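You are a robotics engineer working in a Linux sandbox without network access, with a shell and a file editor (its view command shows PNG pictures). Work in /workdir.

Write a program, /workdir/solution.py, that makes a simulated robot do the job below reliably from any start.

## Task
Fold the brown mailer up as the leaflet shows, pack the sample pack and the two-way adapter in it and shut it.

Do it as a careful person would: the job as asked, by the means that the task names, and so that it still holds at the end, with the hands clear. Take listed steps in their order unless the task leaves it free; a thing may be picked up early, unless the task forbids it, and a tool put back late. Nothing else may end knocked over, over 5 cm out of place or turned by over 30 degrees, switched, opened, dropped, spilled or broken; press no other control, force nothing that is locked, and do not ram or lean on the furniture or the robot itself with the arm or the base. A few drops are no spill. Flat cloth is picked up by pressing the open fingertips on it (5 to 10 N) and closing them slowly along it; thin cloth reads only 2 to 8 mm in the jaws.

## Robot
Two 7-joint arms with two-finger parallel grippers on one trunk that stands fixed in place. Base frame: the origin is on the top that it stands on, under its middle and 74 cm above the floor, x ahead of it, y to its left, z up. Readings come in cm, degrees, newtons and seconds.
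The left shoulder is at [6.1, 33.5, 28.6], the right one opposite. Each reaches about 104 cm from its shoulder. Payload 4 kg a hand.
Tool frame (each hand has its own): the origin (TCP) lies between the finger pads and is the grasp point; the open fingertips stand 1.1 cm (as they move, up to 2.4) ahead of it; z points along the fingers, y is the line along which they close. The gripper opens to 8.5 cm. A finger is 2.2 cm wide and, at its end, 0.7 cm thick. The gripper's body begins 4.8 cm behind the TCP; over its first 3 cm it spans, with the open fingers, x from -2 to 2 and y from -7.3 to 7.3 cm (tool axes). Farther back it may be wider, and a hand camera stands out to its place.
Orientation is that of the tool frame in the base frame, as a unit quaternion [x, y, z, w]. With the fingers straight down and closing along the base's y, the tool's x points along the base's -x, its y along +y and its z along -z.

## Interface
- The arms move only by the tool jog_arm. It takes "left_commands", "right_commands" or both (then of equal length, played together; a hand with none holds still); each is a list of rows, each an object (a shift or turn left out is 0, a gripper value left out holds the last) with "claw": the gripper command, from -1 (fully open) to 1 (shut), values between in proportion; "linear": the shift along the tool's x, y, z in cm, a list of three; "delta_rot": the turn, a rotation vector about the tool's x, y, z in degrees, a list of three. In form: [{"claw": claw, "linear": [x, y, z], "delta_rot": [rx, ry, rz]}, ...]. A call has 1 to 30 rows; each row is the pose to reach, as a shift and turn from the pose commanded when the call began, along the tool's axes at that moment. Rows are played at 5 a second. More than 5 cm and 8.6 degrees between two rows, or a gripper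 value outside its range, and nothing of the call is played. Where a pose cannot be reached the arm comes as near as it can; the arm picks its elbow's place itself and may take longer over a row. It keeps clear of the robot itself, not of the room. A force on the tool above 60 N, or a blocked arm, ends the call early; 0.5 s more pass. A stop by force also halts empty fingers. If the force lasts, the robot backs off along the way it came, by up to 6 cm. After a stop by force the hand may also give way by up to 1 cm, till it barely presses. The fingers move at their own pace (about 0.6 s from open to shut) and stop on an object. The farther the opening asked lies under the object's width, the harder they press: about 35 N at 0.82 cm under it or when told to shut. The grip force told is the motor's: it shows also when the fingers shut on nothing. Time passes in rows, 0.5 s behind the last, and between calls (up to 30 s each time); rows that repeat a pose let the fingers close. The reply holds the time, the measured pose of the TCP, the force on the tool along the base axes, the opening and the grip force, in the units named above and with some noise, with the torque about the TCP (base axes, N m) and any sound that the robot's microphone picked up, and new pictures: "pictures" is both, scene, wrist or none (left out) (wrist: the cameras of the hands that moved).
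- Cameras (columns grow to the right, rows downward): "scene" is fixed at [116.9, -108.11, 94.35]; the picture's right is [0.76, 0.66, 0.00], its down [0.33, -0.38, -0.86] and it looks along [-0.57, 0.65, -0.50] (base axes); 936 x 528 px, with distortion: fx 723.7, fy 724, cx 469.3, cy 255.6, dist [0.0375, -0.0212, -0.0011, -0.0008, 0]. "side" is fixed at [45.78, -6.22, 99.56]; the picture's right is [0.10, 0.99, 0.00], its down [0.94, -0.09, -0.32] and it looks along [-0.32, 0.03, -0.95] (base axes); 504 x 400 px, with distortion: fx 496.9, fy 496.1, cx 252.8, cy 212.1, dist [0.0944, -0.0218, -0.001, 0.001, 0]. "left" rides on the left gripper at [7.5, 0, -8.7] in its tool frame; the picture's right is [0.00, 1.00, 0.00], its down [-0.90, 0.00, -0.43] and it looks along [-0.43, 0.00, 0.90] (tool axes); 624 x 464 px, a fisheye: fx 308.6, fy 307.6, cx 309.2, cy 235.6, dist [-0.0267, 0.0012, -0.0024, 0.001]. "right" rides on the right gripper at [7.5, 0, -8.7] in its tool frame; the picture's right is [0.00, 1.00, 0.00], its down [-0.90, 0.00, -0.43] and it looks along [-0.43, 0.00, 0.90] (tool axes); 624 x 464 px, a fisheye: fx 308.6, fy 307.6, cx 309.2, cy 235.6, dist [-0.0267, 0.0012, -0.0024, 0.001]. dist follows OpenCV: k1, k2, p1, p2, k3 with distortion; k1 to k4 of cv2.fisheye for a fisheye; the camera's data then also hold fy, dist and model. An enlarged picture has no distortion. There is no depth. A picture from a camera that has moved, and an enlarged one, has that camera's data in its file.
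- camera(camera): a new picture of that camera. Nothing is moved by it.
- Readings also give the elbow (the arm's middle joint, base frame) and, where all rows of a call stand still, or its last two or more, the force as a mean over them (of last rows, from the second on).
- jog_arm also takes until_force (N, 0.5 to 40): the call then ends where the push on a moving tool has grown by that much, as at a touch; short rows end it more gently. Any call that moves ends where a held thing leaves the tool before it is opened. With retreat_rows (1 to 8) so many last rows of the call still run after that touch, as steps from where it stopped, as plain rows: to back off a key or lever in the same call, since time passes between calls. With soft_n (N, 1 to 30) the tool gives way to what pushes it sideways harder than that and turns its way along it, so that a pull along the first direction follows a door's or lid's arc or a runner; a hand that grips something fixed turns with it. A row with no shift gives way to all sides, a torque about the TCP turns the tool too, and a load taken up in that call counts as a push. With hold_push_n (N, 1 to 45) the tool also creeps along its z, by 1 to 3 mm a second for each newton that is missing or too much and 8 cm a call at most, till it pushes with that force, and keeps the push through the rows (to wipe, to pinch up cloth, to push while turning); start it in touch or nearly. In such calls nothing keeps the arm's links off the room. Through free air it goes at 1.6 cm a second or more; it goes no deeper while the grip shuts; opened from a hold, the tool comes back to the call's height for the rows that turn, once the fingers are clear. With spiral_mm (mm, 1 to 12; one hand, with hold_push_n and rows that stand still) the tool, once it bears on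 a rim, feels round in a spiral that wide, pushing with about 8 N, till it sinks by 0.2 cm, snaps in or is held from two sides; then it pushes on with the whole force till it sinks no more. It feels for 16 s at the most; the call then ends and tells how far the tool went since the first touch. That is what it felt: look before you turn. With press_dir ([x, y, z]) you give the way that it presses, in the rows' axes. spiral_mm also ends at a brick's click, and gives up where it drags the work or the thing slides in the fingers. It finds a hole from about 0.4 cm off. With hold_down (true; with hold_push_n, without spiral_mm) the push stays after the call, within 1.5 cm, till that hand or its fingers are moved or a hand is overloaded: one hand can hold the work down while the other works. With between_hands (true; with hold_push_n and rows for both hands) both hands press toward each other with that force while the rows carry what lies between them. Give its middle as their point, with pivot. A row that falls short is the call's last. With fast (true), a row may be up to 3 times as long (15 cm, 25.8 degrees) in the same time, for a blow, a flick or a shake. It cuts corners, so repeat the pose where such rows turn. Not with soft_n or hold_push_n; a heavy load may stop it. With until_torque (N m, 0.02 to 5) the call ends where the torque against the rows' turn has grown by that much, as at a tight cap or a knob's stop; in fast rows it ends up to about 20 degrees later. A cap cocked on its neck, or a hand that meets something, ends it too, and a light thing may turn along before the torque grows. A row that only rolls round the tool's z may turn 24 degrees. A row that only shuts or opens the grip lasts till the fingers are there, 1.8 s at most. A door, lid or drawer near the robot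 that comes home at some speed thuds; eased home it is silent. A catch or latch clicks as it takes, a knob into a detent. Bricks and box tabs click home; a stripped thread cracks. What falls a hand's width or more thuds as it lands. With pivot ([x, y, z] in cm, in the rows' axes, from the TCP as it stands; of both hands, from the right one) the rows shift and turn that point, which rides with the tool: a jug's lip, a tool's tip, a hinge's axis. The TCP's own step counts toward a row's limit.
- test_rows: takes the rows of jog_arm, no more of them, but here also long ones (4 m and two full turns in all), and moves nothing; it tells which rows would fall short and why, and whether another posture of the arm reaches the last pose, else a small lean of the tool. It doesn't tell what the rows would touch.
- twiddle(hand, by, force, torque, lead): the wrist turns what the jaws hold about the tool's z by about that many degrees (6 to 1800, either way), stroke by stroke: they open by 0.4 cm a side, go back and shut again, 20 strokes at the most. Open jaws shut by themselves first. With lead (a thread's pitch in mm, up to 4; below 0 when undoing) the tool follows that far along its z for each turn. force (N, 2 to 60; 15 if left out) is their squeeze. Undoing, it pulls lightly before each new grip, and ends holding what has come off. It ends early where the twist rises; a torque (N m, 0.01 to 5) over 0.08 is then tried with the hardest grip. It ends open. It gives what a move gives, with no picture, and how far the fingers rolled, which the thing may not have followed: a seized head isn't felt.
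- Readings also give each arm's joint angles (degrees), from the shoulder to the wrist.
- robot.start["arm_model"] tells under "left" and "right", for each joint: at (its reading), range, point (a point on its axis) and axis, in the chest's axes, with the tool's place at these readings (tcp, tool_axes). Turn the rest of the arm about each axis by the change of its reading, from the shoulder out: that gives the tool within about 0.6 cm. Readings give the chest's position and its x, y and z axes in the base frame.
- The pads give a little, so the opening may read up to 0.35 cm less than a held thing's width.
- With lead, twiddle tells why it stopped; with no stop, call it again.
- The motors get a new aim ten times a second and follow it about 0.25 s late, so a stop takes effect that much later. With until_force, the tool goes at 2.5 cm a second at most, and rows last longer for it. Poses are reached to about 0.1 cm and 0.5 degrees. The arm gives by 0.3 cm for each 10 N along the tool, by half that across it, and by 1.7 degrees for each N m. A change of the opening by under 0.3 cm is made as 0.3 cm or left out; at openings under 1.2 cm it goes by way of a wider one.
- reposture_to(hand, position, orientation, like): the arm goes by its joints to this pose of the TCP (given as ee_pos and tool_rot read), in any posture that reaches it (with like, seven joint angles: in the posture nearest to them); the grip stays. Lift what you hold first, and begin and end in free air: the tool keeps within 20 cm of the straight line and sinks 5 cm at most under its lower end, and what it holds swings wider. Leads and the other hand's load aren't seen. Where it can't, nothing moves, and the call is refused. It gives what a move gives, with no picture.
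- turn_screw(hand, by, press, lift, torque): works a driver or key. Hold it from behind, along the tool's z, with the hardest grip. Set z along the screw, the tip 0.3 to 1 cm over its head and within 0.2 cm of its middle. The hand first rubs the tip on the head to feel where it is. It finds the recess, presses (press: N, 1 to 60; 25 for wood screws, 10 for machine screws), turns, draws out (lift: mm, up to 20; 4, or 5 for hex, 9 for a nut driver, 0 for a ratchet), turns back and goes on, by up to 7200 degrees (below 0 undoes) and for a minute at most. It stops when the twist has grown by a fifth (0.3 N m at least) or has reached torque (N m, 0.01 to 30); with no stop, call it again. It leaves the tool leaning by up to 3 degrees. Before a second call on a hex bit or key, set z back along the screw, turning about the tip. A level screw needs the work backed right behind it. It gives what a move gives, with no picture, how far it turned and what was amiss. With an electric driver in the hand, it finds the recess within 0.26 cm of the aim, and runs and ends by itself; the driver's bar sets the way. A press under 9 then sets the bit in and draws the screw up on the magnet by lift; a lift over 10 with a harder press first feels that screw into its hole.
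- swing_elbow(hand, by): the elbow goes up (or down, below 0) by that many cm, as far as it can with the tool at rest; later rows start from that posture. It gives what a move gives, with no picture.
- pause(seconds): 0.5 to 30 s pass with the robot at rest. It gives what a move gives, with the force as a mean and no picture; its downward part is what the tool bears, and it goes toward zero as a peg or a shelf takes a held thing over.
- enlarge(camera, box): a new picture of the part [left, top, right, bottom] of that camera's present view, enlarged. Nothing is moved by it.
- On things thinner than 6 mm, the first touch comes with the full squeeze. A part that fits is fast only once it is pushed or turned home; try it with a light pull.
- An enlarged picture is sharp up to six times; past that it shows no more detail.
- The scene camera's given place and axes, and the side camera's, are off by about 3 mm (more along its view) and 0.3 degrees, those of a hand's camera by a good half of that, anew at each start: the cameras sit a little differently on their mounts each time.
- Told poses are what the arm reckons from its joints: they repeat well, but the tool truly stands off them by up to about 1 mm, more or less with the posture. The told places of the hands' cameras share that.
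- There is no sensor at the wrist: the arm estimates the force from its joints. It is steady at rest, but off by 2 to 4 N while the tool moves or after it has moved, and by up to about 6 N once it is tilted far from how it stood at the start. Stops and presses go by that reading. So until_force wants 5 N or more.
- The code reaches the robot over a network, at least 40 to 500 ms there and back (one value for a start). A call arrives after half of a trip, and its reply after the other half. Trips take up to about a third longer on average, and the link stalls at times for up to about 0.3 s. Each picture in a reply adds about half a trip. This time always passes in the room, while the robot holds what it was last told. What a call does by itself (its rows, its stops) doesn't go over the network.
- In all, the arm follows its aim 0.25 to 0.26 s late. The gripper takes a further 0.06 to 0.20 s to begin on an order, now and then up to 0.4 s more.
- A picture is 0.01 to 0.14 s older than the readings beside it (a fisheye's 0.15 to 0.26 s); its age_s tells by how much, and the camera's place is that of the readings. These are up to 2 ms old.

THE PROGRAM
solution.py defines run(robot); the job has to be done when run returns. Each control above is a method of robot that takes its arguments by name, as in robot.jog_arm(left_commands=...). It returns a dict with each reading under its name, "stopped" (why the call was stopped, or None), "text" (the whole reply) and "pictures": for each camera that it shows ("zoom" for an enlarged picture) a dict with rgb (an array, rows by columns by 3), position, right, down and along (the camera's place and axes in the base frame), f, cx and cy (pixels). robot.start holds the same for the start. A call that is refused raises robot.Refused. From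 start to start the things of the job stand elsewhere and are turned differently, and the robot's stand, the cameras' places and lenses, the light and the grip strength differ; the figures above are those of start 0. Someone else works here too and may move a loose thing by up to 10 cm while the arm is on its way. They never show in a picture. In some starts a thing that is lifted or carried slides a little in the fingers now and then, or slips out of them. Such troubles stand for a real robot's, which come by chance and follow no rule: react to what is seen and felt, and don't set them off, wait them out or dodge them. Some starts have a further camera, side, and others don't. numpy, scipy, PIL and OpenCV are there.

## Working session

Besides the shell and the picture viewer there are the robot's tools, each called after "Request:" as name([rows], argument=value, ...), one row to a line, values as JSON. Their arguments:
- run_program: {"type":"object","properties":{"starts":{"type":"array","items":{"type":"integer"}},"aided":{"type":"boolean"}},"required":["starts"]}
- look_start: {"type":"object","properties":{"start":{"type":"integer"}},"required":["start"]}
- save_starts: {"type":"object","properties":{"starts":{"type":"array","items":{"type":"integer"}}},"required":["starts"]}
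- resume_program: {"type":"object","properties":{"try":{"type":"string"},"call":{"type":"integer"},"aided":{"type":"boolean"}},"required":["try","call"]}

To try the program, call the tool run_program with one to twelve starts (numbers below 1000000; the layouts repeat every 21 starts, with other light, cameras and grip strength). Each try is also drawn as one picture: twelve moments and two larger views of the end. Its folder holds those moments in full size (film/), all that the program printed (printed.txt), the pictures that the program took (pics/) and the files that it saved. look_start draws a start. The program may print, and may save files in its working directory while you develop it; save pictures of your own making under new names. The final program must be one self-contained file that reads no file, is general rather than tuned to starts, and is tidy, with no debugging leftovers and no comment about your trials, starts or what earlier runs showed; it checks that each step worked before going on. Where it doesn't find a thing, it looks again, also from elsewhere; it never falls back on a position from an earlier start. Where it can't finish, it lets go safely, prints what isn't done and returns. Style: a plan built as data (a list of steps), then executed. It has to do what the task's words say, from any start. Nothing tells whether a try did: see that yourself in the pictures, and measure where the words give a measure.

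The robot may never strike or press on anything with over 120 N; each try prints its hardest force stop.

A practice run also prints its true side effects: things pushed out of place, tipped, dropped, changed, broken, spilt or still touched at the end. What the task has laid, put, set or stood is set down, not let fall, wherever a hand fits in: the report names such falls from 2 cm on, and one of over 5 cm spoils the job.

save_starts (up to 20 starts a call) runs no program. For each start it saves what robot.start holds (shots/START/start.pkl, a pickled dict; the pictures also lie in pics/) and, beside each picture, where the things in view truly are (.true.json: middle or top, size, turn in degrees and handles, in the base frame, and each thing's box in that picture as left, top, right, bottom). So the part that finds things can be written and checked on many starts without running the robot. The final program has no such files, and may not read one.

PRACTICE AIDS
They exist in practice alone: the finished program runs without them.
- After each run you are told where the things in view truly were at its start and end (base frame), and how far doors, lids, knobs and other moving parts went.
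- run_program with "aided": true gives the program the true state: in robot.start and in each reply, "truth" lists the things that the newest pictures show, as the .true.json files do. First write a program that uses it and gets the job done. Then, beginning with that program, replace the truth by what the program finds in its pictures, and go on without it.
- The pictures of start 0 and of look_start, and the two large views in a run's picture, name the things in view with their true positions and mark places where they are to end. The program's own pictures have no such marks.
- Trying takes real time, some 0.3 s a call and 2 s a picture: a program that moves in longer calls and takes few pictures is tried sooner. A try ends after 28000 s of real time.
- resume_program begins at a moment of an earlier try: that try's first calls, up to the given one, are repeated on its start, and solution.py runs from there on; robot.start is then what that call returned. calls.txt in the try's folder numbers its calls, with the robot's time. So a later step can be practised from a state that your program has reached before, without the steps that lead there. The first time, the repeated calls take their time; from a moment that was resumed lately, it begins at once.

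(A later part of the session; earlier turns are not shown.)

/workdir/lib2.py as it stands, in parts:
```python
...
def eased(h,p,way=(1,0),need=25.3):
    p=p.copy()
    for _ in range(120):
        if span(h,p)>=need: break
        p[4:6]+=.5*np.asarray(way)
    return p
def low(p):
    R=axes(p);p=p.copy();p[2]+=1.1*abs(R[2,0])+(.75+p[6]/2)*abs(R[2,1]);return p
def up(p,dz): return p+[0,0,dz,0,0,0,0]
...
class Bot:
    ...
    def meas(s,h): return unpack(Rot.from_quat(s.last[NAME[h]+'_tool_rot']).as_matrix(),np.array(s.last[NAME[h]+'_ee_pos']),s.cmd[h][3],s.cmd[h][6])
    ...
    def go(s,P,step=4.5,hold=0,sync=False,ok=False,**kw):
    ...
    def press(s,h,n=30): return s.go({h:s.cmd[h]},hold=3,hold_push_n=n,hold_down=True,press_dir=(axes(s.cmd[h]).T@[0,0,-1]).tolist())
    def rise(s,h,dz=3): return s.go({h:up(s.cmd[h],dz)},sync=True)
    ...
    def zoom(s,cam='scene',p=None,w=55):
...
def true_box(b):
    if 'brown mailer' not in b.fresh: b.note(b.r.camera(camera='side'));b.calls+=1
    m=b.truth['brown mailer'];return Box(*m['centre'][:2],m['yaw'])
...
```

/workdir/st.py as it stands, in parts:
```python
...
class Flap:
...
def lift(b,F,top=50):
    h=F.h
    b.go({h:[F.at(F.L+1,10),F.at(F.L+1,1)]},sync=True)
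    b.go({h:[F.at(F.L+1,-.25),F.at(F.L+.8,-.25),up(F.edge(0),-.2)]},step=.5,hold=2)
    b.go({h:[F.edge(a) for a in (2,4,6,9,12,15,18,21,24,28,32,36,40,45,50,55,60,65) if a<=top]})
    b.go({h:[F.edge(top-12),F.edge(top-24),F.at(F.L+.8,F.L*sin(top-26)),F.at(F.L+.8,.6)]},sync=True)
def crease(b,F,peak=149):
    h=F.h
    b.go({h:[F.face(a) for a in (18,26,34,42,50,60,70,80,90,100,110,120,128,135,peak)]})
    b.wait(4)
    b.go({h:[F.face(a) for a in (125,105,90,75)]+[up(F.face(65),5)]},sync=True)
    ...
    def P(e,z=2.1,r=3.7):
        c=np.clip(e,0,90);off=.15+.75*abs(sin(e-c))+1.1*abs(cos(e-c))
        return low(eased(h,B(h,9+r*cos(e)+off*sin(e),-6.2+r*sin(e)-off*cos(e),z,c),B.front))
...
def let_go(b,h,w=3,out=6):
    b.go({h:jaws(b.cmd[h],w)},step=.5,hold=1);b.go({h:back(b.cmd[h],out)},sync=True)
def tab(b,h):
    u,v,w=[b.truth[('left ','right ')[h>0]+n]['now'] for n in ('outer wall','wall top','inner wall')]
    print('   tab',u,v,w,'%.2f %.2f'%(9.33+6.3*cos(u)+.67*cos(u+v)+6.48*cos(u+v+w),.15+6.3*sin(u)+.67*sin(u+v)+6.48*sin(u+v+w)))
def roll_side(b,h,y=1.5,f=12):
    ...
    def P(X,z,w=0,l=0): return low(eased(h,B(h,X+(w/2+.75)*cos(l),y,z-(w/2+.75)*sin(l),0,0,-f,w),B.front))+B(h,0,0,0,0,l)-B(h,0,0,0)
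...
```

```bash
cd /workdir; ls; cat lib2.py
```

```text
cam.py
e1.py
e2.py
e3.py
e4.py
e5.py
e6.py
edge.py
edges.pkl
geo.py
lib0.py
lib1.py
lib2.py
m.py
mont.py
pics
runs
shots
solution.py
st.py
start0
import numpy as np, time, sys
from scipy.spatial.transform import Rotation as Rot
LOG=open('log.txt','w')
def print(*a):
    LOG.write(' '.join(map(str,a))+'\n');LOG.flush()
HANDS=(1,-1);NAME={1:'left',-1:'right'}
def sin(d): return np.sin(np.radians(d))
def cos(d): return np.cos(np.radians(d))
def turn(v): return Rot.from_rotvec(np.radians(v)).as_matrix()
def axes(p): return turn([-p[5],p[4],0])@turn([0,0,p[3]])@np.diag([1.,-1,-1])
def ahead(w): return np.sqrt(32.5-(max(w,0)/2-.6)**2)-3.27
def matrix(p):
    T=np.eye(4);T[:3,:3]=axes(p);T[:3,3]=p[:3]-ahead(p[6])*T[:3,2];return T
def unpack(R,tcp,near,w):
    up=-R[:,2];s=np.hypot(up[0],up[1]);lean=up[:2]/max(s,1e-9)*np.degrees(np.arctan2(s,up[2]))
    x=turn([lean[1],-lean[0],0])@R[:,0];c=np.degrees(np.arctan2(x[1],x[0]))
    return np.r_[tcp+ahead(w)*R[:,2],near+(c-near+180)%360-180,lean,w]
def span(h,p):
    T=matrix(p);return np.linalg.norm(T[:3,3]-30.95*T[:3,2]-[6,33*h,28.6])
def eased(h,p,way=(1,0),need=25.3):
    p=p.copy()
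    for _ in range(120):
        if span(h,p)>=need: break
        p[4:6]+=.5*np.asarray(way)
    return p
def low(p):
    R=axes(p);p=p.copy();p[2]+=1.1*abs(R[2,0])+(.75+p[6]/2)*abs(R[2,1]);return p
def up(p,dz): return p+[0,0,dz,0,0,0,0]
def back(p,d): return p-np.r_[d*axes(p)[:,2],0,0,0,0]
def jaws(p,w): return np.r_[p[:3]+(ahead(w)-ahead(p[6]))*axes(p)[:,2],p[3:6],w]
class Bot:
    def __init__(s,robot):
        s.r=robot;s.last=robot.start;s.truth={};s.cams={};s.note(robot.start);s.cmd={};s.shown={};s.calls=0
        for h in HANDS:
            p=np.array(s.last[NAME[h]+'_ee_pos']);az=np.degrees(np.arctan2(p[1]-33*h,p[0]-6))
            s.cmd[h]=np.r_[0,0,0,az-h*s.last[NAME[h]+'_joint angles'][6],0,0,s.width(h)];s.cmd[h]=s.meas(h)
    def note(s,r):
        for t in r.get('truth') or []: s.truth[t['name'].replace('brown mailer ','')]=t
        for k,v in (r.get('pictures') or {}).items(): s.cams[k]=v
        s.fresh=[t['name'].replace('brown mailer ','') for t in r.get('truth') or []]
    def width(s,h): return min(s.last[NAME[h]+'_width'],8.5)
    def meas(s,h): return unpack(Rot.from_quat(s.last[NAME[h]+'_tool_rot']).as_matrix(),np.array(s.last[NAME[h]+'_ee_pos']),s.cmd[h][3],s.cmd[h][6])
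    def force(s,h): return np.array(s.last[NAME[h]+'_contact_force'])
    def angles(s,full=False):
        ab=lambda n:''.join(w[0] if w!='wing' else 'W' for w in n.split());out=[]
        for n in sorted(s.fresh):
            t=s.truth[n]
            if 'now' in t and (abs(t['now']-s.shown.get(n,0))>1.5 or full and abs(t['now'])>1.5): s.shown[n]=t['now'];out.append(f"{ab(n)}={t['now']:.0f}")
            if n in ('brown mailer','sample pack','two-way adapter'):
                v=np.r_[t['centre'],t['yaw']/8,t['tilt']/8]
                if np.abs(v-s.shown.get(n,0)).max()>.25: s.shown[n]=v;out.append(f"{n[0]}@{t['centre']} {t['yaw']:.0f}/{t['tilt']}")
        return ' '.join(out)
    def go(s,P,step=4.5,hold=0,sync=False,ok=False,**kw):
        P={h:(p if isinstance(p,list) else [p]) for h,p in P.items()}
        n=max(len(p) for p in P.values())
        for h in P: P[h]=[s.cmd[h]]+P[h]+[P[h][-1]]*(n-len(P[h]))
        rows={h:[] for h in P}
        for i in range(n):
            k=1
            for h in P:
                d=P[h][i+1]-P[h][i];ang=abs(d[3])+np.hypot(d[4],d[5])
                k=max(k,int(np.ceil(max((np.linalg.norm(d[:3])+2.4*np.radians(np.hypot(d[4],d[5]))+.3*abs(d[6]))/step,ang/8.3))))
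            for h in P: rows[h]+=[P[h][i]+(P[h][i+1]-P[h][i])*(j+1)/k for j in range(k)]
        for h in P: rows[h]+=[rows[h][-1]]*hold
        for a in range(0,len(rows[h]),30):
            args={}
            for h in P:
                inv=np.linalg.inv(matrix(s.cmd[h]));L=[]
                for p in rows[h][a:a+30]:
                    D=inv@matrix(p)
                    L.append({'linear':D[:3,3].tolist(),'delta_rot':np.degrees(Rot.from_matrix(D[:3,:3]).as_rotvec()).tolist(),'claw':float(np.clip(1-p[6]/4.25,-1,1))})
                args[NAME[h]+'_commands']=L
            r=s.r.jog_arm(**args,**kw);s.last=r;s.note(r);s.calls+=1
            for h in P: s.cmd[h]=rows[h][a:a+30][-1].copy()
            extra=[l for l in r['text'].split('\n') if not l.startswith(('clock','left_','right_','chest')) and 'joints allow' not in l]
            f=lambda v,n:' '.join(f'{x:.{n}f}' for x in v)
            L=[f"{NAME[h][0].upper()} e({f((s.meas(h)-s.cmd[h])[:3],1)}) F({f(s.force(h),0)}) w{s.width(h):.1f}" for h in P if np.linalg.norm(s.force(h))>4.5 and 'hold_push_n' not in kw or abs(s.width(h)-s.cmd[h][6])>.2]+[s.angles()]+[e[:170] for e in extra]
            if any(L): print('#%d t%.0f'%(s.calls,r['clock']),sys._getframe(1).f_code.co_name,*L)
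            if 'out of reach' in r['text'] and not ok: print(r['text']);raise RuntimeError('reach')
            if r['stopped']: break
        if sync or r['stopped'] or 'hold_push_n' in kw:
            for h in P: s.cmd[h]=s.meas(h)
        return r
    def press(s,h,n=30): return s.go({h:s.cmd[h]},hold=3,hold_push_n=n,hold_down=True,press_dir=(axes(s.cmd[h]).T@[0,0,-1]).tolist())
    def rise(s,h,dz=3): return s.go({h:up(s.cmd[h],dz)},sync=True)
    def wait(s,t): s.note(s.r.pause(seconds=t));s.calls+=1
    def zoom(s,cam='scene',p=None,w=55):
        if cam not in s.cams: s.note(s.r.camera(camera=cam));s.calls+=1
        if 'brown mailer' not in s.truth: s.note(s.r.camera(camera='side'));s.calls+=1
        if p is None: p=[*s.truth['brown mailer']['centre'][:2],6]
        c=s.cams[cam];D=np.asarray(p)-c['position'];z=D@c['along']
        u=c['f']*(D@c['right'])/z+c['cx'];v=c['f']*(D@c['down'])/z+c['cy'];w=w*c['f']/z/2
        H,W=c['rgb'].shape[:2];w=min(w,W/2);h=w*H/W;u=np.clip(u,w,W-w);v=np.clip(v,h,H-h)
        s.note(s.r.enlarge(camera=cam,box=[int(u-w),int(v-h),int(u+w),int(v+h)]));s.calls+=1
        print('  Z#%d'%s.calls,s.angles(True));s.note(s.r.camera(camera='side'));s.calls+=1
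class Box:
    def __init__(s,x,y,yaw): s.x,s.y,s.yaw=x,y,yaw
    def __call__(s,h,x,y,z,c=0,lx=0,ly=0,w=0):
        a,b=cos(s.yaw),sin(s.yaw);x,lx=h*x,h*lx
        return np.array([s.x+a*x-b*y,s.y+b*x+a*y,z,s.yaw-90+h*c,a*lx-b*ly,b*lx+a*ly,w],float)
    @property
    def front(s): return np.array([sin(s.yaw),-cos(s.yaw)])
def true_box(b):
    if 'brown mailer' not in b.fresh: b.note(b.r.camera(camera='side'));b.calls+=1
    m=b.truth['brown mailer'];return Box(*m['centre'][:2],m['yaw'])
def pose(x,y,z,c=0,lx=0,ly=0,w=0): return np.array([x,y,z,c,lx,ly,w],float)
def spun(p,point,v):
    T=matrix(p);R=turn(v);return unpack(R@T[:3,:3],point+R@(T[:3,3]-point),p[3],p[6])
```

```bash
cd /workdir; cat st.py; echo -------; cat m.py; echo ------; cat cam.py; cat mont.py
```

```text
def home(b,*hands):
    b.go({h:pose(32,24*h,22) for h in hands or HANDS},sync=True)
def hold(b,h,p,n=30):
    p=low(eased(h,p));b.go({h:[up(p,12),up(p,.3)]},sync=True);b.press(h,n)
def hold_floor(b,h,X=4.5,y=0,lean=15): hold(b,h,true_box(b)(h,X,y,.3,0,lean),40)
def leave(b,h):
    b.rise(h,3);b.go({h:[up(b.cmd[h],9),pose(32,24*h,22)]},sync=True)
class Flap:
    def __init__(s,B,h,hinge,n,L):
        s.B,s.h,s.hinge,s.n,s.L=B,h,np.array(hinge,float),np.array(n,float),L;s.half=.75*abs(n[0])+1.1*abs(n[1])
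    def at(s,d,z): return low(eased(s.h,s.B(s.h,*(s.hinge+s.n*(d+s.half)),z),s.B.front))
    def edge(s,a,bite=.8): return s.at((s.L-bite)*cos(a),(s.L-bite)*sin(a)-.05)
    def face(s,a,under=1.3):
        if a<90: return s.at((s.L-.25*cos(a))*cos(a)+.15*sin(a),max(.15+s.L*sin(a)-under,.1))
        r=s.L-under;return s.at(r*cos(a)+.15*sin(a),.15+r*sin(a)-.15*cos(a))
def lift(b,F,top=50):
    h=F.h
    b.go({h:[F.at(F.L+1,10),F.at(F.L+1,1)]},sync=True)
    b.go({h:[F.at(F.L+1,-.25),F.at(F.L+.8,-.25),up(F.edge(0),-.2)]},step=.5,hold=2)
    b.go({h:[F.edge(a) for a in (2,4,6,9,12,15,18,21,24,28,32,36,40,45,50,55,60,65) if a<=top]})
    b.go({h:[F.edge(top-12),F.edge(top-24),F.at(F.L+.8,F.L*sin(top-26)),F.at(F.L+.8,.6)]},sync=True)
def crease(b,F,peak=149):
    h=F.h
    b.go({h:[F.face(a) for a in (18,26,34,42,50,60,70,80,90,100,110,120,128,135,peak)]})
    b.wait(4)
    b.go({h:[F.face(a) for a in (125,105,90,75)]+[up(F.face(65),5)]},sync=True)
def raise_front(b,h):
    hold_floor(b,-h,5,2,10)
    F=Flap(true_box(b),h,(3.5,-5.9),(0,-1),6.3);lift(b,F);crease(b,F)
def carry(b,h,B2):
    B=true_box(b);G=lambda B,r=3,w=0:B(h,5,-5.9-r*cos(86),.15+r*sin(86),90,0,-4,w)
    b.go({h:G(B,9,4)},sync=True);b.go({h:G(B,3,4)});b.go({h:G(B)},step=.5,hold=2)
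    leave(b,-h)
    b.go({h:G(B2)},step=1.5);b.go({h:G(B2,3,3)},step=.5,hold=1);b.go({h:G(B2,10,3)},sync=True);home(b,h)
def front_ear(b,h):
    B=true_box(b)
    def P(e,z=2.1,r=3.7):
        c=np.clip(e,0,90);off=.15+.75*abs(sin(e-c))+1.1*abs(cos(e-c))
        return low(eased(h,B(h,9+r*cos(e)+off*sin(e),-6.2+r*sin(e)-off*cos(e),z,c),B.front))
    S=lambda z:eased(h,B(h,12.2,-11.5,z),B.front)
    b.go({h:[S(12),S(2.1)]},sync=True)
    for k in ((-26,-13,0,13,26),(39,52,65),(78,91),(104,117,130,138,146)): b.go({h:[P(e) for e in k]})
    b.wait(4)
    b.go({h:[P(e) for e in (125,105,85,70)]+[P(70,10),eased(h,B(h,12,-4,12),B.front)]},sync=True)
def nudge_front(b,h):
    F=Flap(true_box(b),h,(5,-5.9),(0,-1),6.3)
    b.go({h:[F.at(4.5,12),F.at(4.5,4.5),F.face(87.5),F.face(87.5),F.face(87.5)]});b.go({h:[F.at(3,4.5),F.at(3,12)]},sync=True)
def back_ear(b,h):
    F=Flap(true_box(b),h,(9,8.6),(1,0),5.4);lift(b,F);crease(b,F)
def side_lift(b,h):
    F=Flap(true_box(b),h,(16,0),(1,0),6.45);lift(b,F,65);b.go({h:up(b.cmd[h],10)})
def stroke(b,h,a0,a1,lean0):
    B=true_box(b)
    def G(a,w=0,out=0):
        u,s=3.6,3.1
        p=B(h,9.05,5.9+u*cos(a)-s*sin(a),.15+u*sin(a)+s*cos(a),0,0,lean0-(a-a0),w);return back(p,out-1.6)
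    b.go({h:[G(a0,4,5)]},sync=True);b.go({h:G(a0,4)});b.go({h:G(a0)},step=.5,hold=2)
    b.go({h:[G(t) for t in np.linspace(a0,a1,13)[1:]]})
def let_go(b,h,w=3,out=6):
    b.go({h:jaws(b.cmd[h],w)},step=.5,hold=1);b.go({h:back(b.cmd[h],out)},sync=True)
def tab(b,h):
    u,v,w=[b.truth[('left ','right ')[h>0]+n]['now'] for n in ('outer wall','wall top','inner wall')]
    print('   tab',u,v,w,'%.2f %.2f'%(9.33+6.3*cos(u)+.67*cos(u+v)+6.48*cos(u+v+w),.15+6.3*sin(u)+.67*sin(u+v)+6.48*sin(u+v+w)))
def roll_side(b,h,y=1.5,f=12):
    B=true_box(b)
    def P(X,z,w=0,l=0): return low(eased(h,B(h,X+(w/2+.75)*cos(l),y,z-(w/2+.75)*sin(l),0,0,-f,w),B.front))+B(h,0,0,0,0,l)-B(h,0,0,0)
    A=lambda t,r,l:P(9.33+r*cos(t),.15+r*sin(t),0,l)
    T=lambda t,r,w,l=0:P(9.33+r*cos(t),6.45+r*sin(t),w,l)
    flat=b.cmd[-h].copy();tilt=[spun(flat,B(-h,9.33,0,0)[:3],-h*t*np.r_[B.front,0]*-1) for t in (2,4,6.5)]
    b.go({h:[P(25,12,0,45),P(24,1.3,0,45)]},sync=True)
    b.go({-h:tilt},hold=1);b.go({h:P(20.9,1.3,0,45)},step=1);b.zoom()
    b.go({-h:tilt[1::-1]+[flat],h:[A(8,11.6,45),A(11,11.6,45),A(14,11.6,45)]});b.press(-h,12)
    for k in [[(24,11.6,45),(35,11.5,45),(45,11.2,45)],[(55,10.7,42),(65,10.2,36),(75,9.8,30)],[(83,9.5,25),(89,9.3,20)]]: b.go({h:[A(*t) for t in k]},step=1.2)
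    b.go({h:[T(*k) for k in [(100,3,0,15),(115,2.8,0,12),(130,2.7,1.5,9),(145,2.7,3,6),(160,2.8,3.6,3)]]},step=.6)
    for k in [(172,3,3.8),(184,3.2,3.9),(196,3.4,3.7),(208,3.7,3.4)]: b.go({h:T(*k)},step=.6);tab(b,h)
    for k in [(6.1,3.9,3),(6.3,2.8,2.7),(6.9,2.3,2),(7.35,2.1,1.45),(7.8,2.1,.85),(8.25,2.1,0)]: b.go({h:P(*k)},step=.5,hold=1);tab(b,h)
    b.zoom()
def ear_pose(B,h,a,w=0,out=0,rel=38):
    u,s=3.6,3.1
    return back(B(h,9.05,5.9+u*cos(a)-s*sin(a),.15+u*sin(a)+s*cos(a),0,0,90-a-rel,w),out-1.6)
def take_ear(b,B,h,a,rel=38):
    b.go({h:[ear_pose(B,h,a,3.5,8,rel)]},sync=True);b.go({h:ear_pose(B,h,a,3.5,0,rel)});b.go({h:ear_pose(B,h,a,0,0,rel)},step=.5,hold=2)
def swing(b,B,h,a0,a1,rel=38): b.go({h:[ear_pose(B,h,a,0,0,rel) for a in np.linspace(a0,a1,int(abs(a1-a0)/6)+2)[1:]]})
def raise_back(b,h):
    B=true_box(b);take_ear(b,B,-h,0,75);swing(b,B,-h,0,52,75);b.rise(h,3);b.go({h:[up(b.cmd[h],10)]},sync=True)
    take_ear(b,B,h,51);let_go(b,-h,3,8);hold(b,-h,B(-h,3,0,.3,0,8,0),25);swing(b,B,h,51,91);b.rise(-h,3);b.go({-h:[up(b.cmd[-h],10)]},sync=True)
-------
def run(robot):
    b=Bot(robot);b.cmd[1][6]=0;b.cmd[-1][6]=3.4;b.cmd[-1]=b.meas(-1);B=true_box(b);h=-1;y=1.5;f=12
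    def P(X,z,w=0,l=0): return low(eased(h,B(h,X+(w/2+.75)*cos(l),y,z-(w/2+.75)*sin(l),0,0,-f,w),B.front))
    for k in [(5.3,3.4,3.6),(5.2,1.9,3.6),(5.9,2.0,2.8),(6.5,2.2,2),(7.1,2.4,1.4),(7.7,2.5,.8),(8.2,2.5,0),(8.2,2.2,0),(7.6,2.2,1.3),(7,2.2,2.6)]: b.go({h:P(*k)},step=.5,hold=1);tab(b,h)
    b.zoom()
------
import numpy as np, json, cv2
from PIL import Image
def load(f):
    c=json.load(open(f.replace('.png','.json')));c['rgb']=np.array(Image.open(f).convert('RGB'));return c
def project(c,P):
    D=np.asarray(P,float)-np.asarray(c['position'])
    x,y,z=D@np.asarray(c['right']),D@np.asarray(c['down']),D@np.asarray(c['along'])
    k=c.get('dist')
    if c.get('model')=='fisheye':
        r=np.hypot(x,y)+1e-9;t=np.arctan2(r,z);t2=t*t
        s=t*(1+t2*(k[0]+t2*(k[1]+t2*(k[2]+t2*k[3]))))/r;a,b=x*s,y*s
    else:
        a,b=x/z,y/z
        if k is not None:
            r2=a*a+b*b;s=1+r2*(k[0]+r2*(k[1]+r2*k[4]))
            a,b=a*s+2*k[2]*a*b+k[3]*(r2+2*a*a),b*s+k[2]*(r2+2*b*b)+2*k[3]*a*b
    return np.stack([c['f']*a+c['cx'],c.get('fy',c['f'])*b+c['cy']],-1)
def rect(c,cx,cy,yaw,x0,x1,y0,y1,s,z=.3):
    X,Y=np.meshgrid(np.arange(x0,x1,1/s),np.arange(y1,y0,-1/s));a=np.radians(yaw)
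    P=np.stack([cx+X*np.cos(a)-Y*np.sin(a),cy+X*np.sin(a)+Y*np.cos(a),X*0+z],-1)
    u=project(c,P).astype(np.float32)
    return cv2.remap(c['rgb'],u[...,0],u[...,1],cv2.INTER_CUBIC)
def grid(im,x0,x1,y0,y1,s):
    im=im.copy()
    for x in range(int(np.ceil(x0)),int(x1)+1):
        for y in range(int(np.ceil(y0)),int(y1)+1):
            cv2.circle(im,(int((x-x0)*s),int((y1-y)*s)),2 if x%5==0 and y%5==0 else 1,(255,0,0) if x%5==0 or y%5==0 else (0,255,255),-1)
    return im
import sys,glob
from PIL import Image,ImageDraw
def mont(fs,cols,w,out='pics/a.png'):
    ims=[Image.open(f).convert('RGB') for f in fs]
    h=max(int(i.height*w/i.width) for i in ims)
    M=Image.new('RGB',(w*cols,h*((len(ims)+cols-1)//cols)))
    for j,(f,im) in enumerate(zip(fs,ims)):
        im=im.resize((w,int(im.height*w/im.width)),Image.LANCZOS);ImageDraw.Draw(im).text((4,4),f.split('/')[-1],fill=(255,255,0))
        M.paste(im,((j%cols)*w,(j//cols)*h))
    M.save(out)
if __name__=='__main__':
    run=sorted(glob.glob('runs/%03d*'%int(sys.argv[1])))[0]
    fs=sorted(glob.glob(run+'/'+sys.argv[2]))
    sel=eval('fs['+sys.argv[3]+']') if ':' in sys.argv[3] else [fs[int(i)] for i in sys.argv[3].split(',')]
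    mont(sel,int(sys.argv[4]),int(sys.argv[5]))
```

```bash
cd /workdir; ls runs/030*/ runs/030*/pics | head -60; cat runs/030*/log.txt; cat runs/030*/calls.txt | tail -40; ls start0/pics
```

```text
runs/030_start13/:
calls.txt
film
film.png
log.txt
pics
printed.txt
solution.py

runs/030_start13/pics:
137_scene.json
137_scene.png
138_zoom.json
138_zoom.png
139_side.json
139_side.png
#1 t198 run bw=87 b@[35.2, 0.2, 0.2] 90/0 lbe=90 lfe=90 liw=54 low=90 lwt=99 rbe=90 rfe=84 s@[0.7, -21.6, 1.0] -39/0 t@[13.0, 21.1, 1.0] 81/0
   tab 90.1 98.8 53.8 5.69 0.59
#2 t200 run liw=55
   tab 88.9 98.0 55.4 5.77 0.63
#3 t201 run liw=62
   tab 89.1 97.9 62.5 6.49 0.30
#4 t202 run R e(-0.1 -0.1 -0.4) F(-2 3 1) w2.4 liw=70 lwt=93
   tab 89.1 93.0 69.8 6.75 0.27
#5 t204 run R e(-0.1 -0.1 -0.4) F(-1 3 0) w2.0 liw=86 lwt=82
   tab 89.0 81.5 86.3 7.30 0.25
#6 t206 run R e(-0.1 -0.2 -0.4) F(-1 2 -0) w1.4 liw=104 lwt=71
   tab 89.5 70.9 103.9 8.11 0.23
#7 t207 run R e(-0.0 -0.3 -0.4) F(0 2 -0) w0.9 liw=110
   tab 89.9 70.5 109.6 8.71 0.19
#8 t208 run R e(-0.0 -0.3 -0.3) F(0 2 2) w0.9 
   tab 90.0 70.9 109.2 8.71 0.19
#9 t209 run liw=101 lwt=78
   tab 89.7 77.8 101.4 8.58 0.12
   tab 89.6 78.3 100.9 8.58 0.11
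  Z#12 bw=86 lbe=90 lfe=90 liw=101 low=90 lwt=78 rbe=89 rfe=84
69 162.7 s jog_arm
70 165.2 s jog_arm
71 166.9 s jog_arm
72 168.0 s jog_arm
73 170.2 s jog_arm
74 171.6 s jog_arm
75 173.6 s jog_arm
76 174.4 s jog_arm
77 175.6 s jog_arm
78 175.7 s camera
79 175.9 s enlarge
80 176.0 s camera
81 178.7 s jog_arm
82 180.2 s jog_arm
83 181.6 s jog_arm
84 181.7 s enlarge
85 181.8 s camera
86 183.1 s jog_arm
87 184.5 s jog_arm
88 186.3 s jog_arm
89 188.1 s jog_arm
90 189.3 s jog_arm
91 191.9 s jog_arm
92 193.1 s jog_arm
93 194.6 s jog_arm
94 195.6 s jog_arm
95 196.6 s jog_arm
96 198.2 s jog_arm
97 199.8 s jog_arm
98 201.0 s jog_arm
99 202.2 s jog_arm
100 203.9 s jog_arm
101 205.7 s jog_arm
102 206.7 s jog_arm
103 207.7 s jog_arm
104 209.1 s jog_arm
105 210.3 s jog_arm
106 210.4 s camera
107 210.6 s enlarge
108 210.7 s camera
000_left.json
000_left.png
000_right.json
000_right.png
000_scene.json
000_scene.png
000_side.json
000_side.png
```

View /workdir/start0/pics/000_scene.png

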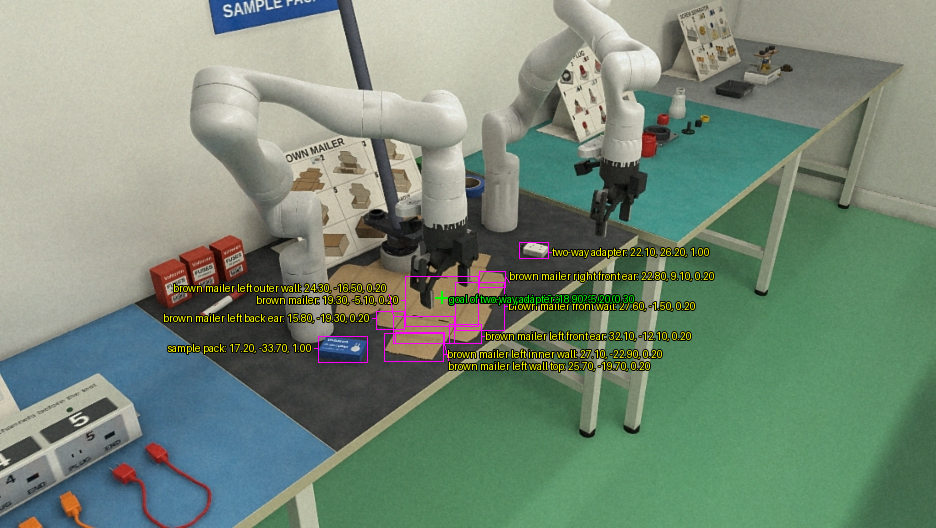

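View /workdir/runs/030_start13/pics/138_zoom.png

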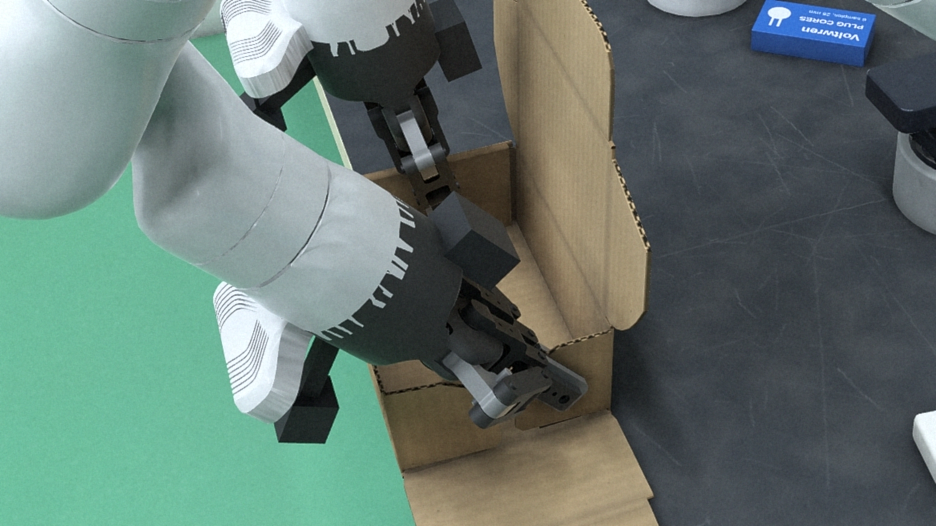

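View /workdir/runs/030_start13/pics/139_side.png

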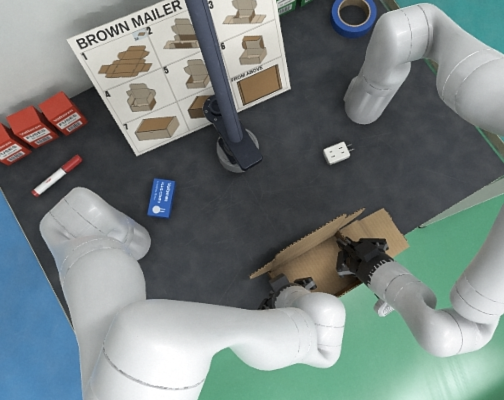

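```bash
cd /workdir; python3 - <<'E'
s=open('st.py').read()
s=s.replace("lift(b,F);crease(b,F)\ndef carry","lift(b,F);crease(b,F,157)\ndef carry")
a=s.index("def side_lift");b=s.index("def let_go");s=s[:a]+s[b:]
a=s.index("    for k in [(172,3,3.8)");b=s.index("def ear_pose")
s=s[:a]+"""    b.go({h:[T(*k) for k in [(172,3,3.8),(184,3.2,3.9),(196,3.4,3.7),(208,3.7,3.4)]]},step=.6);tab(b,h)
    for k in [(5.3,3.4,3.6),(5.2,1.9,3.6),(5.9,2.0,2.8),(6.5,2.2,2),(7.1,2.4,1.4),(7.7,2.5,.8),(8.2,2.5,0),(8.2,2.2,0),(7.6,2.2,1.3),(7,2.2,2.6)]: b.go({h:P(*k)},step=.5,hold=1);tab(b,h)
def wall_pose(B,h,X,z,w=0,y=1.5,f=12): return low(eased(h,B(h,X,y,z,0,0,-f,w),B.front))
def seat(b,h):
    B=true_box(b)
    b.go({h:[wall_pose(B,h,9,8,2.6),wall_pose(B,h,8.6,8,0,0)]},sync=True);b.go({h:wall_pose(B,h,8.6,7,0,0)},hold=2);b.press(h,15);tab(b,h);b.rise(h,1.5);tab(b,h)
def take_wall(b,h,B):
    b.go({h:[wall_pose(B,h,8.9,8.5,3,0)]},hold=2,sync=True);b.go({h:wall_pose(B,h,8.9,2.8,3,0)});b.go({h:wall_pose(B,h,9,2.8,0,0)},step=.5,hold=2)
"""+s[b:]
open('st.py','w').write(s)
E
cat > m.py <<'E'
def run(robot):
    b=Bot(robot);b.cmd[1][6]=0;b.cmd[-1][6]=2.6;b.cmd[-1]=b.meas(-1);b.cmd[1]=b.meas(1);B=true_box(b)
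    seat(b,-1);take_wall(b,-1,B);tab(b,-1)
    let_go(b,1,3,8);b.go({1:up(b.cmd[1],3)});b.zoom()
    roll_side(b,1);seat(b,1);b.zoom()
E
cat lib2.py st.py m.py > solution.py
```

```text
(no output)
```

Request:
resume_program(try="030_start13", call=108, aided=true)

```text
start 13: the program ran to its end; ended at 262 s after 41 calls; force stops 0; side effects: mailer right inner is still touched; mailer left side is still touched; mailer left inner is still touched; picture: runs/031_start13/film.png
truly, at the start (base frame, cm): brown mailer middle [23.5, -3.8, 0.2], turned 87.0 degrees; sample pack middle [0.7, -21.6, 1.0], turned -39.0 degrees; brown mailer inside top [23.1, -3.8, 0.3], turned 87.0 degrees; two-way adapter middle [13.0, 21.1, 1.0], turned 81.0 degrees; brown mailer right front ear middle [32.9, 7.3, 0.2], turned to -0.0 degrees (shut 90.0, open 0.0); brown mailer left front ear middle [31.8, -15.9, 0.2], turned to -0.0 degrees (shut 90.0, open 0.0); brown mailer right inner wall middle [24.4, 15.6, 0.2], turned to 0.0 degrees (shut 90.0, open 0.0); brown mailer right wall top middle [24.3, 12.1, 0.2], turned to 0.0 degrees (shut 90.0, open 0.0); brown mailer right outer wall middle [24.1, 8.7, 0.2], turned to -0.0 degrees (shut 90.0, open 0.0); brown mailer front wall middle [32.5, -4.3, 0.2], turned to 0.0 degrees (shut 90.0, open 0.0); brown mailer left inner wall middle [22.5, -23.2, 0.2], turned to 0.0 degrees (shut 90.0, open 0.0); brown mailer left wall top middle [22.7, -19.8, 0.2], turned to 0.0 degrees (shut 90.0, open 0.0); brown mailer left outer wall middle [22.8, -16.3, 0.2], turned to -0.0 degrees (shut 90.0, open 0.0); brown mailer right back ear middle [15.1, 8.2, 0.2], turned to 0.0 degrees (shut 90.0, open 0.0);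 brown mailer back wall middle [14.4, -3.4, 0.2], turned to -0.0 degrees (shut 90.0, open 0.0); brown mailer left back ear middle [14.0, -15.0, 0.2], turned to 0.0 degrees (shut 90.0, open 0.0)
truly, at the end (base frame, cm): brown mailer middle [35.0, 0.2, 0.2], turned 90.0 degrees; sample pack middle [0.7, -21.6, 1.0], turned -39.0 degrees; brown mailer inside top [34.6, 0.2, 0.3], turned 90.0 degrees; two-way adapter middle [13.0, 21.1, 1.0], turned 81.0 degrees; brown mailer left wall top middle [35.0, -8.8, 6.5], turned to 88.6 degrees (shut 90.0, open 0.0); brown mailer left inner wall middle [35.0, -8.5, 3.4], turned to 91.8 degrees (shut 90.0, open 0.0); brown mailer left outer wall middle [35.0, -9.1, 3.3], turned to 89.6 degrees (shut 90.0, open 0.0); brown mailer left front ear middle [38.3, -8.8, 3.2], turned to 89.5 degrees (shut 90.0, open 0.0); brown mailer right inner wall middle [35.1, 9.9, 6.9], turned to 40.0 degrees (shut 90.0, open 0.0); brown mailer left back ear middle [31.5, -8.8, 3.3], turned to 89.5 degrees (shut 90.0, open 0.0); brown mailer right wall top middle [35.1, 13.0, 5.6], turned to 67.5 degrees (shut 90.0, open 0.0); brown mailer right front ear middle [38.5, 9.4, 3.3], turned to 85.8 degrees (shut 90.0, open 0.0); brown mailer right lid wing middle [28.7, 10.8, 12.3], turned to 0.0 degrees (shut 90.0, open 0.0); brown mailer right outer wall middle [35.1, 11.4, 2.8], turned to 54.4 degrees (shut 90.0, open 0.0); brown mailer right back ear middle [31.7, 9.5, 3.3], turned to 85.2 degrees (shut 90.0, open 0.0); brown mailer left lid wing middle [28.5, -10.3, 12.2], turned to 0.1 degrees (shut 90.0, open 0.0)
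truly, parts that move: brown mailer right front ear turns from 90 (shut) to 0 (open) degrees: -0 at the start, -0 to 90 on the way, 85.8 at the end; brown mailer left front ear turns from 90 (shut) to 0 (open) degrees: -0 at the start, -0 to 90 on the way, 89.5 at the end; brown mailer right inner wall turns from 90 (shut) to 0 (open) degrees: 0 at the start, 0 to 62.9 on the way, 40 at the end; brown mailer right wall top turns from 90 (shut) to 0 (open) degrees: 0 at the start, 0 to 100 on the way, 67.5 at the end; brown mailer right outer wall turns from 90 (shut) to 0 (open) degrees: -0 at the start, -0 to 90.4 on the way, 54.4 at the end; brown mailer front wall turns from 90 (shut) to 0 (open) degrees: 0 at the start, 0 to 88.1 on the way, 88.1 at the end; brown mailer left inner wall turns from 90 (shut) to 0 (open) degrees: 0 at the start, 0 to 109.6 on the way, 91.8 at the end; brown mailer left wall top turns from 90 (shut) to 0 (open) degrees: 0 at the start, 0 to 99.7 on the way, 88.6 at the end
```

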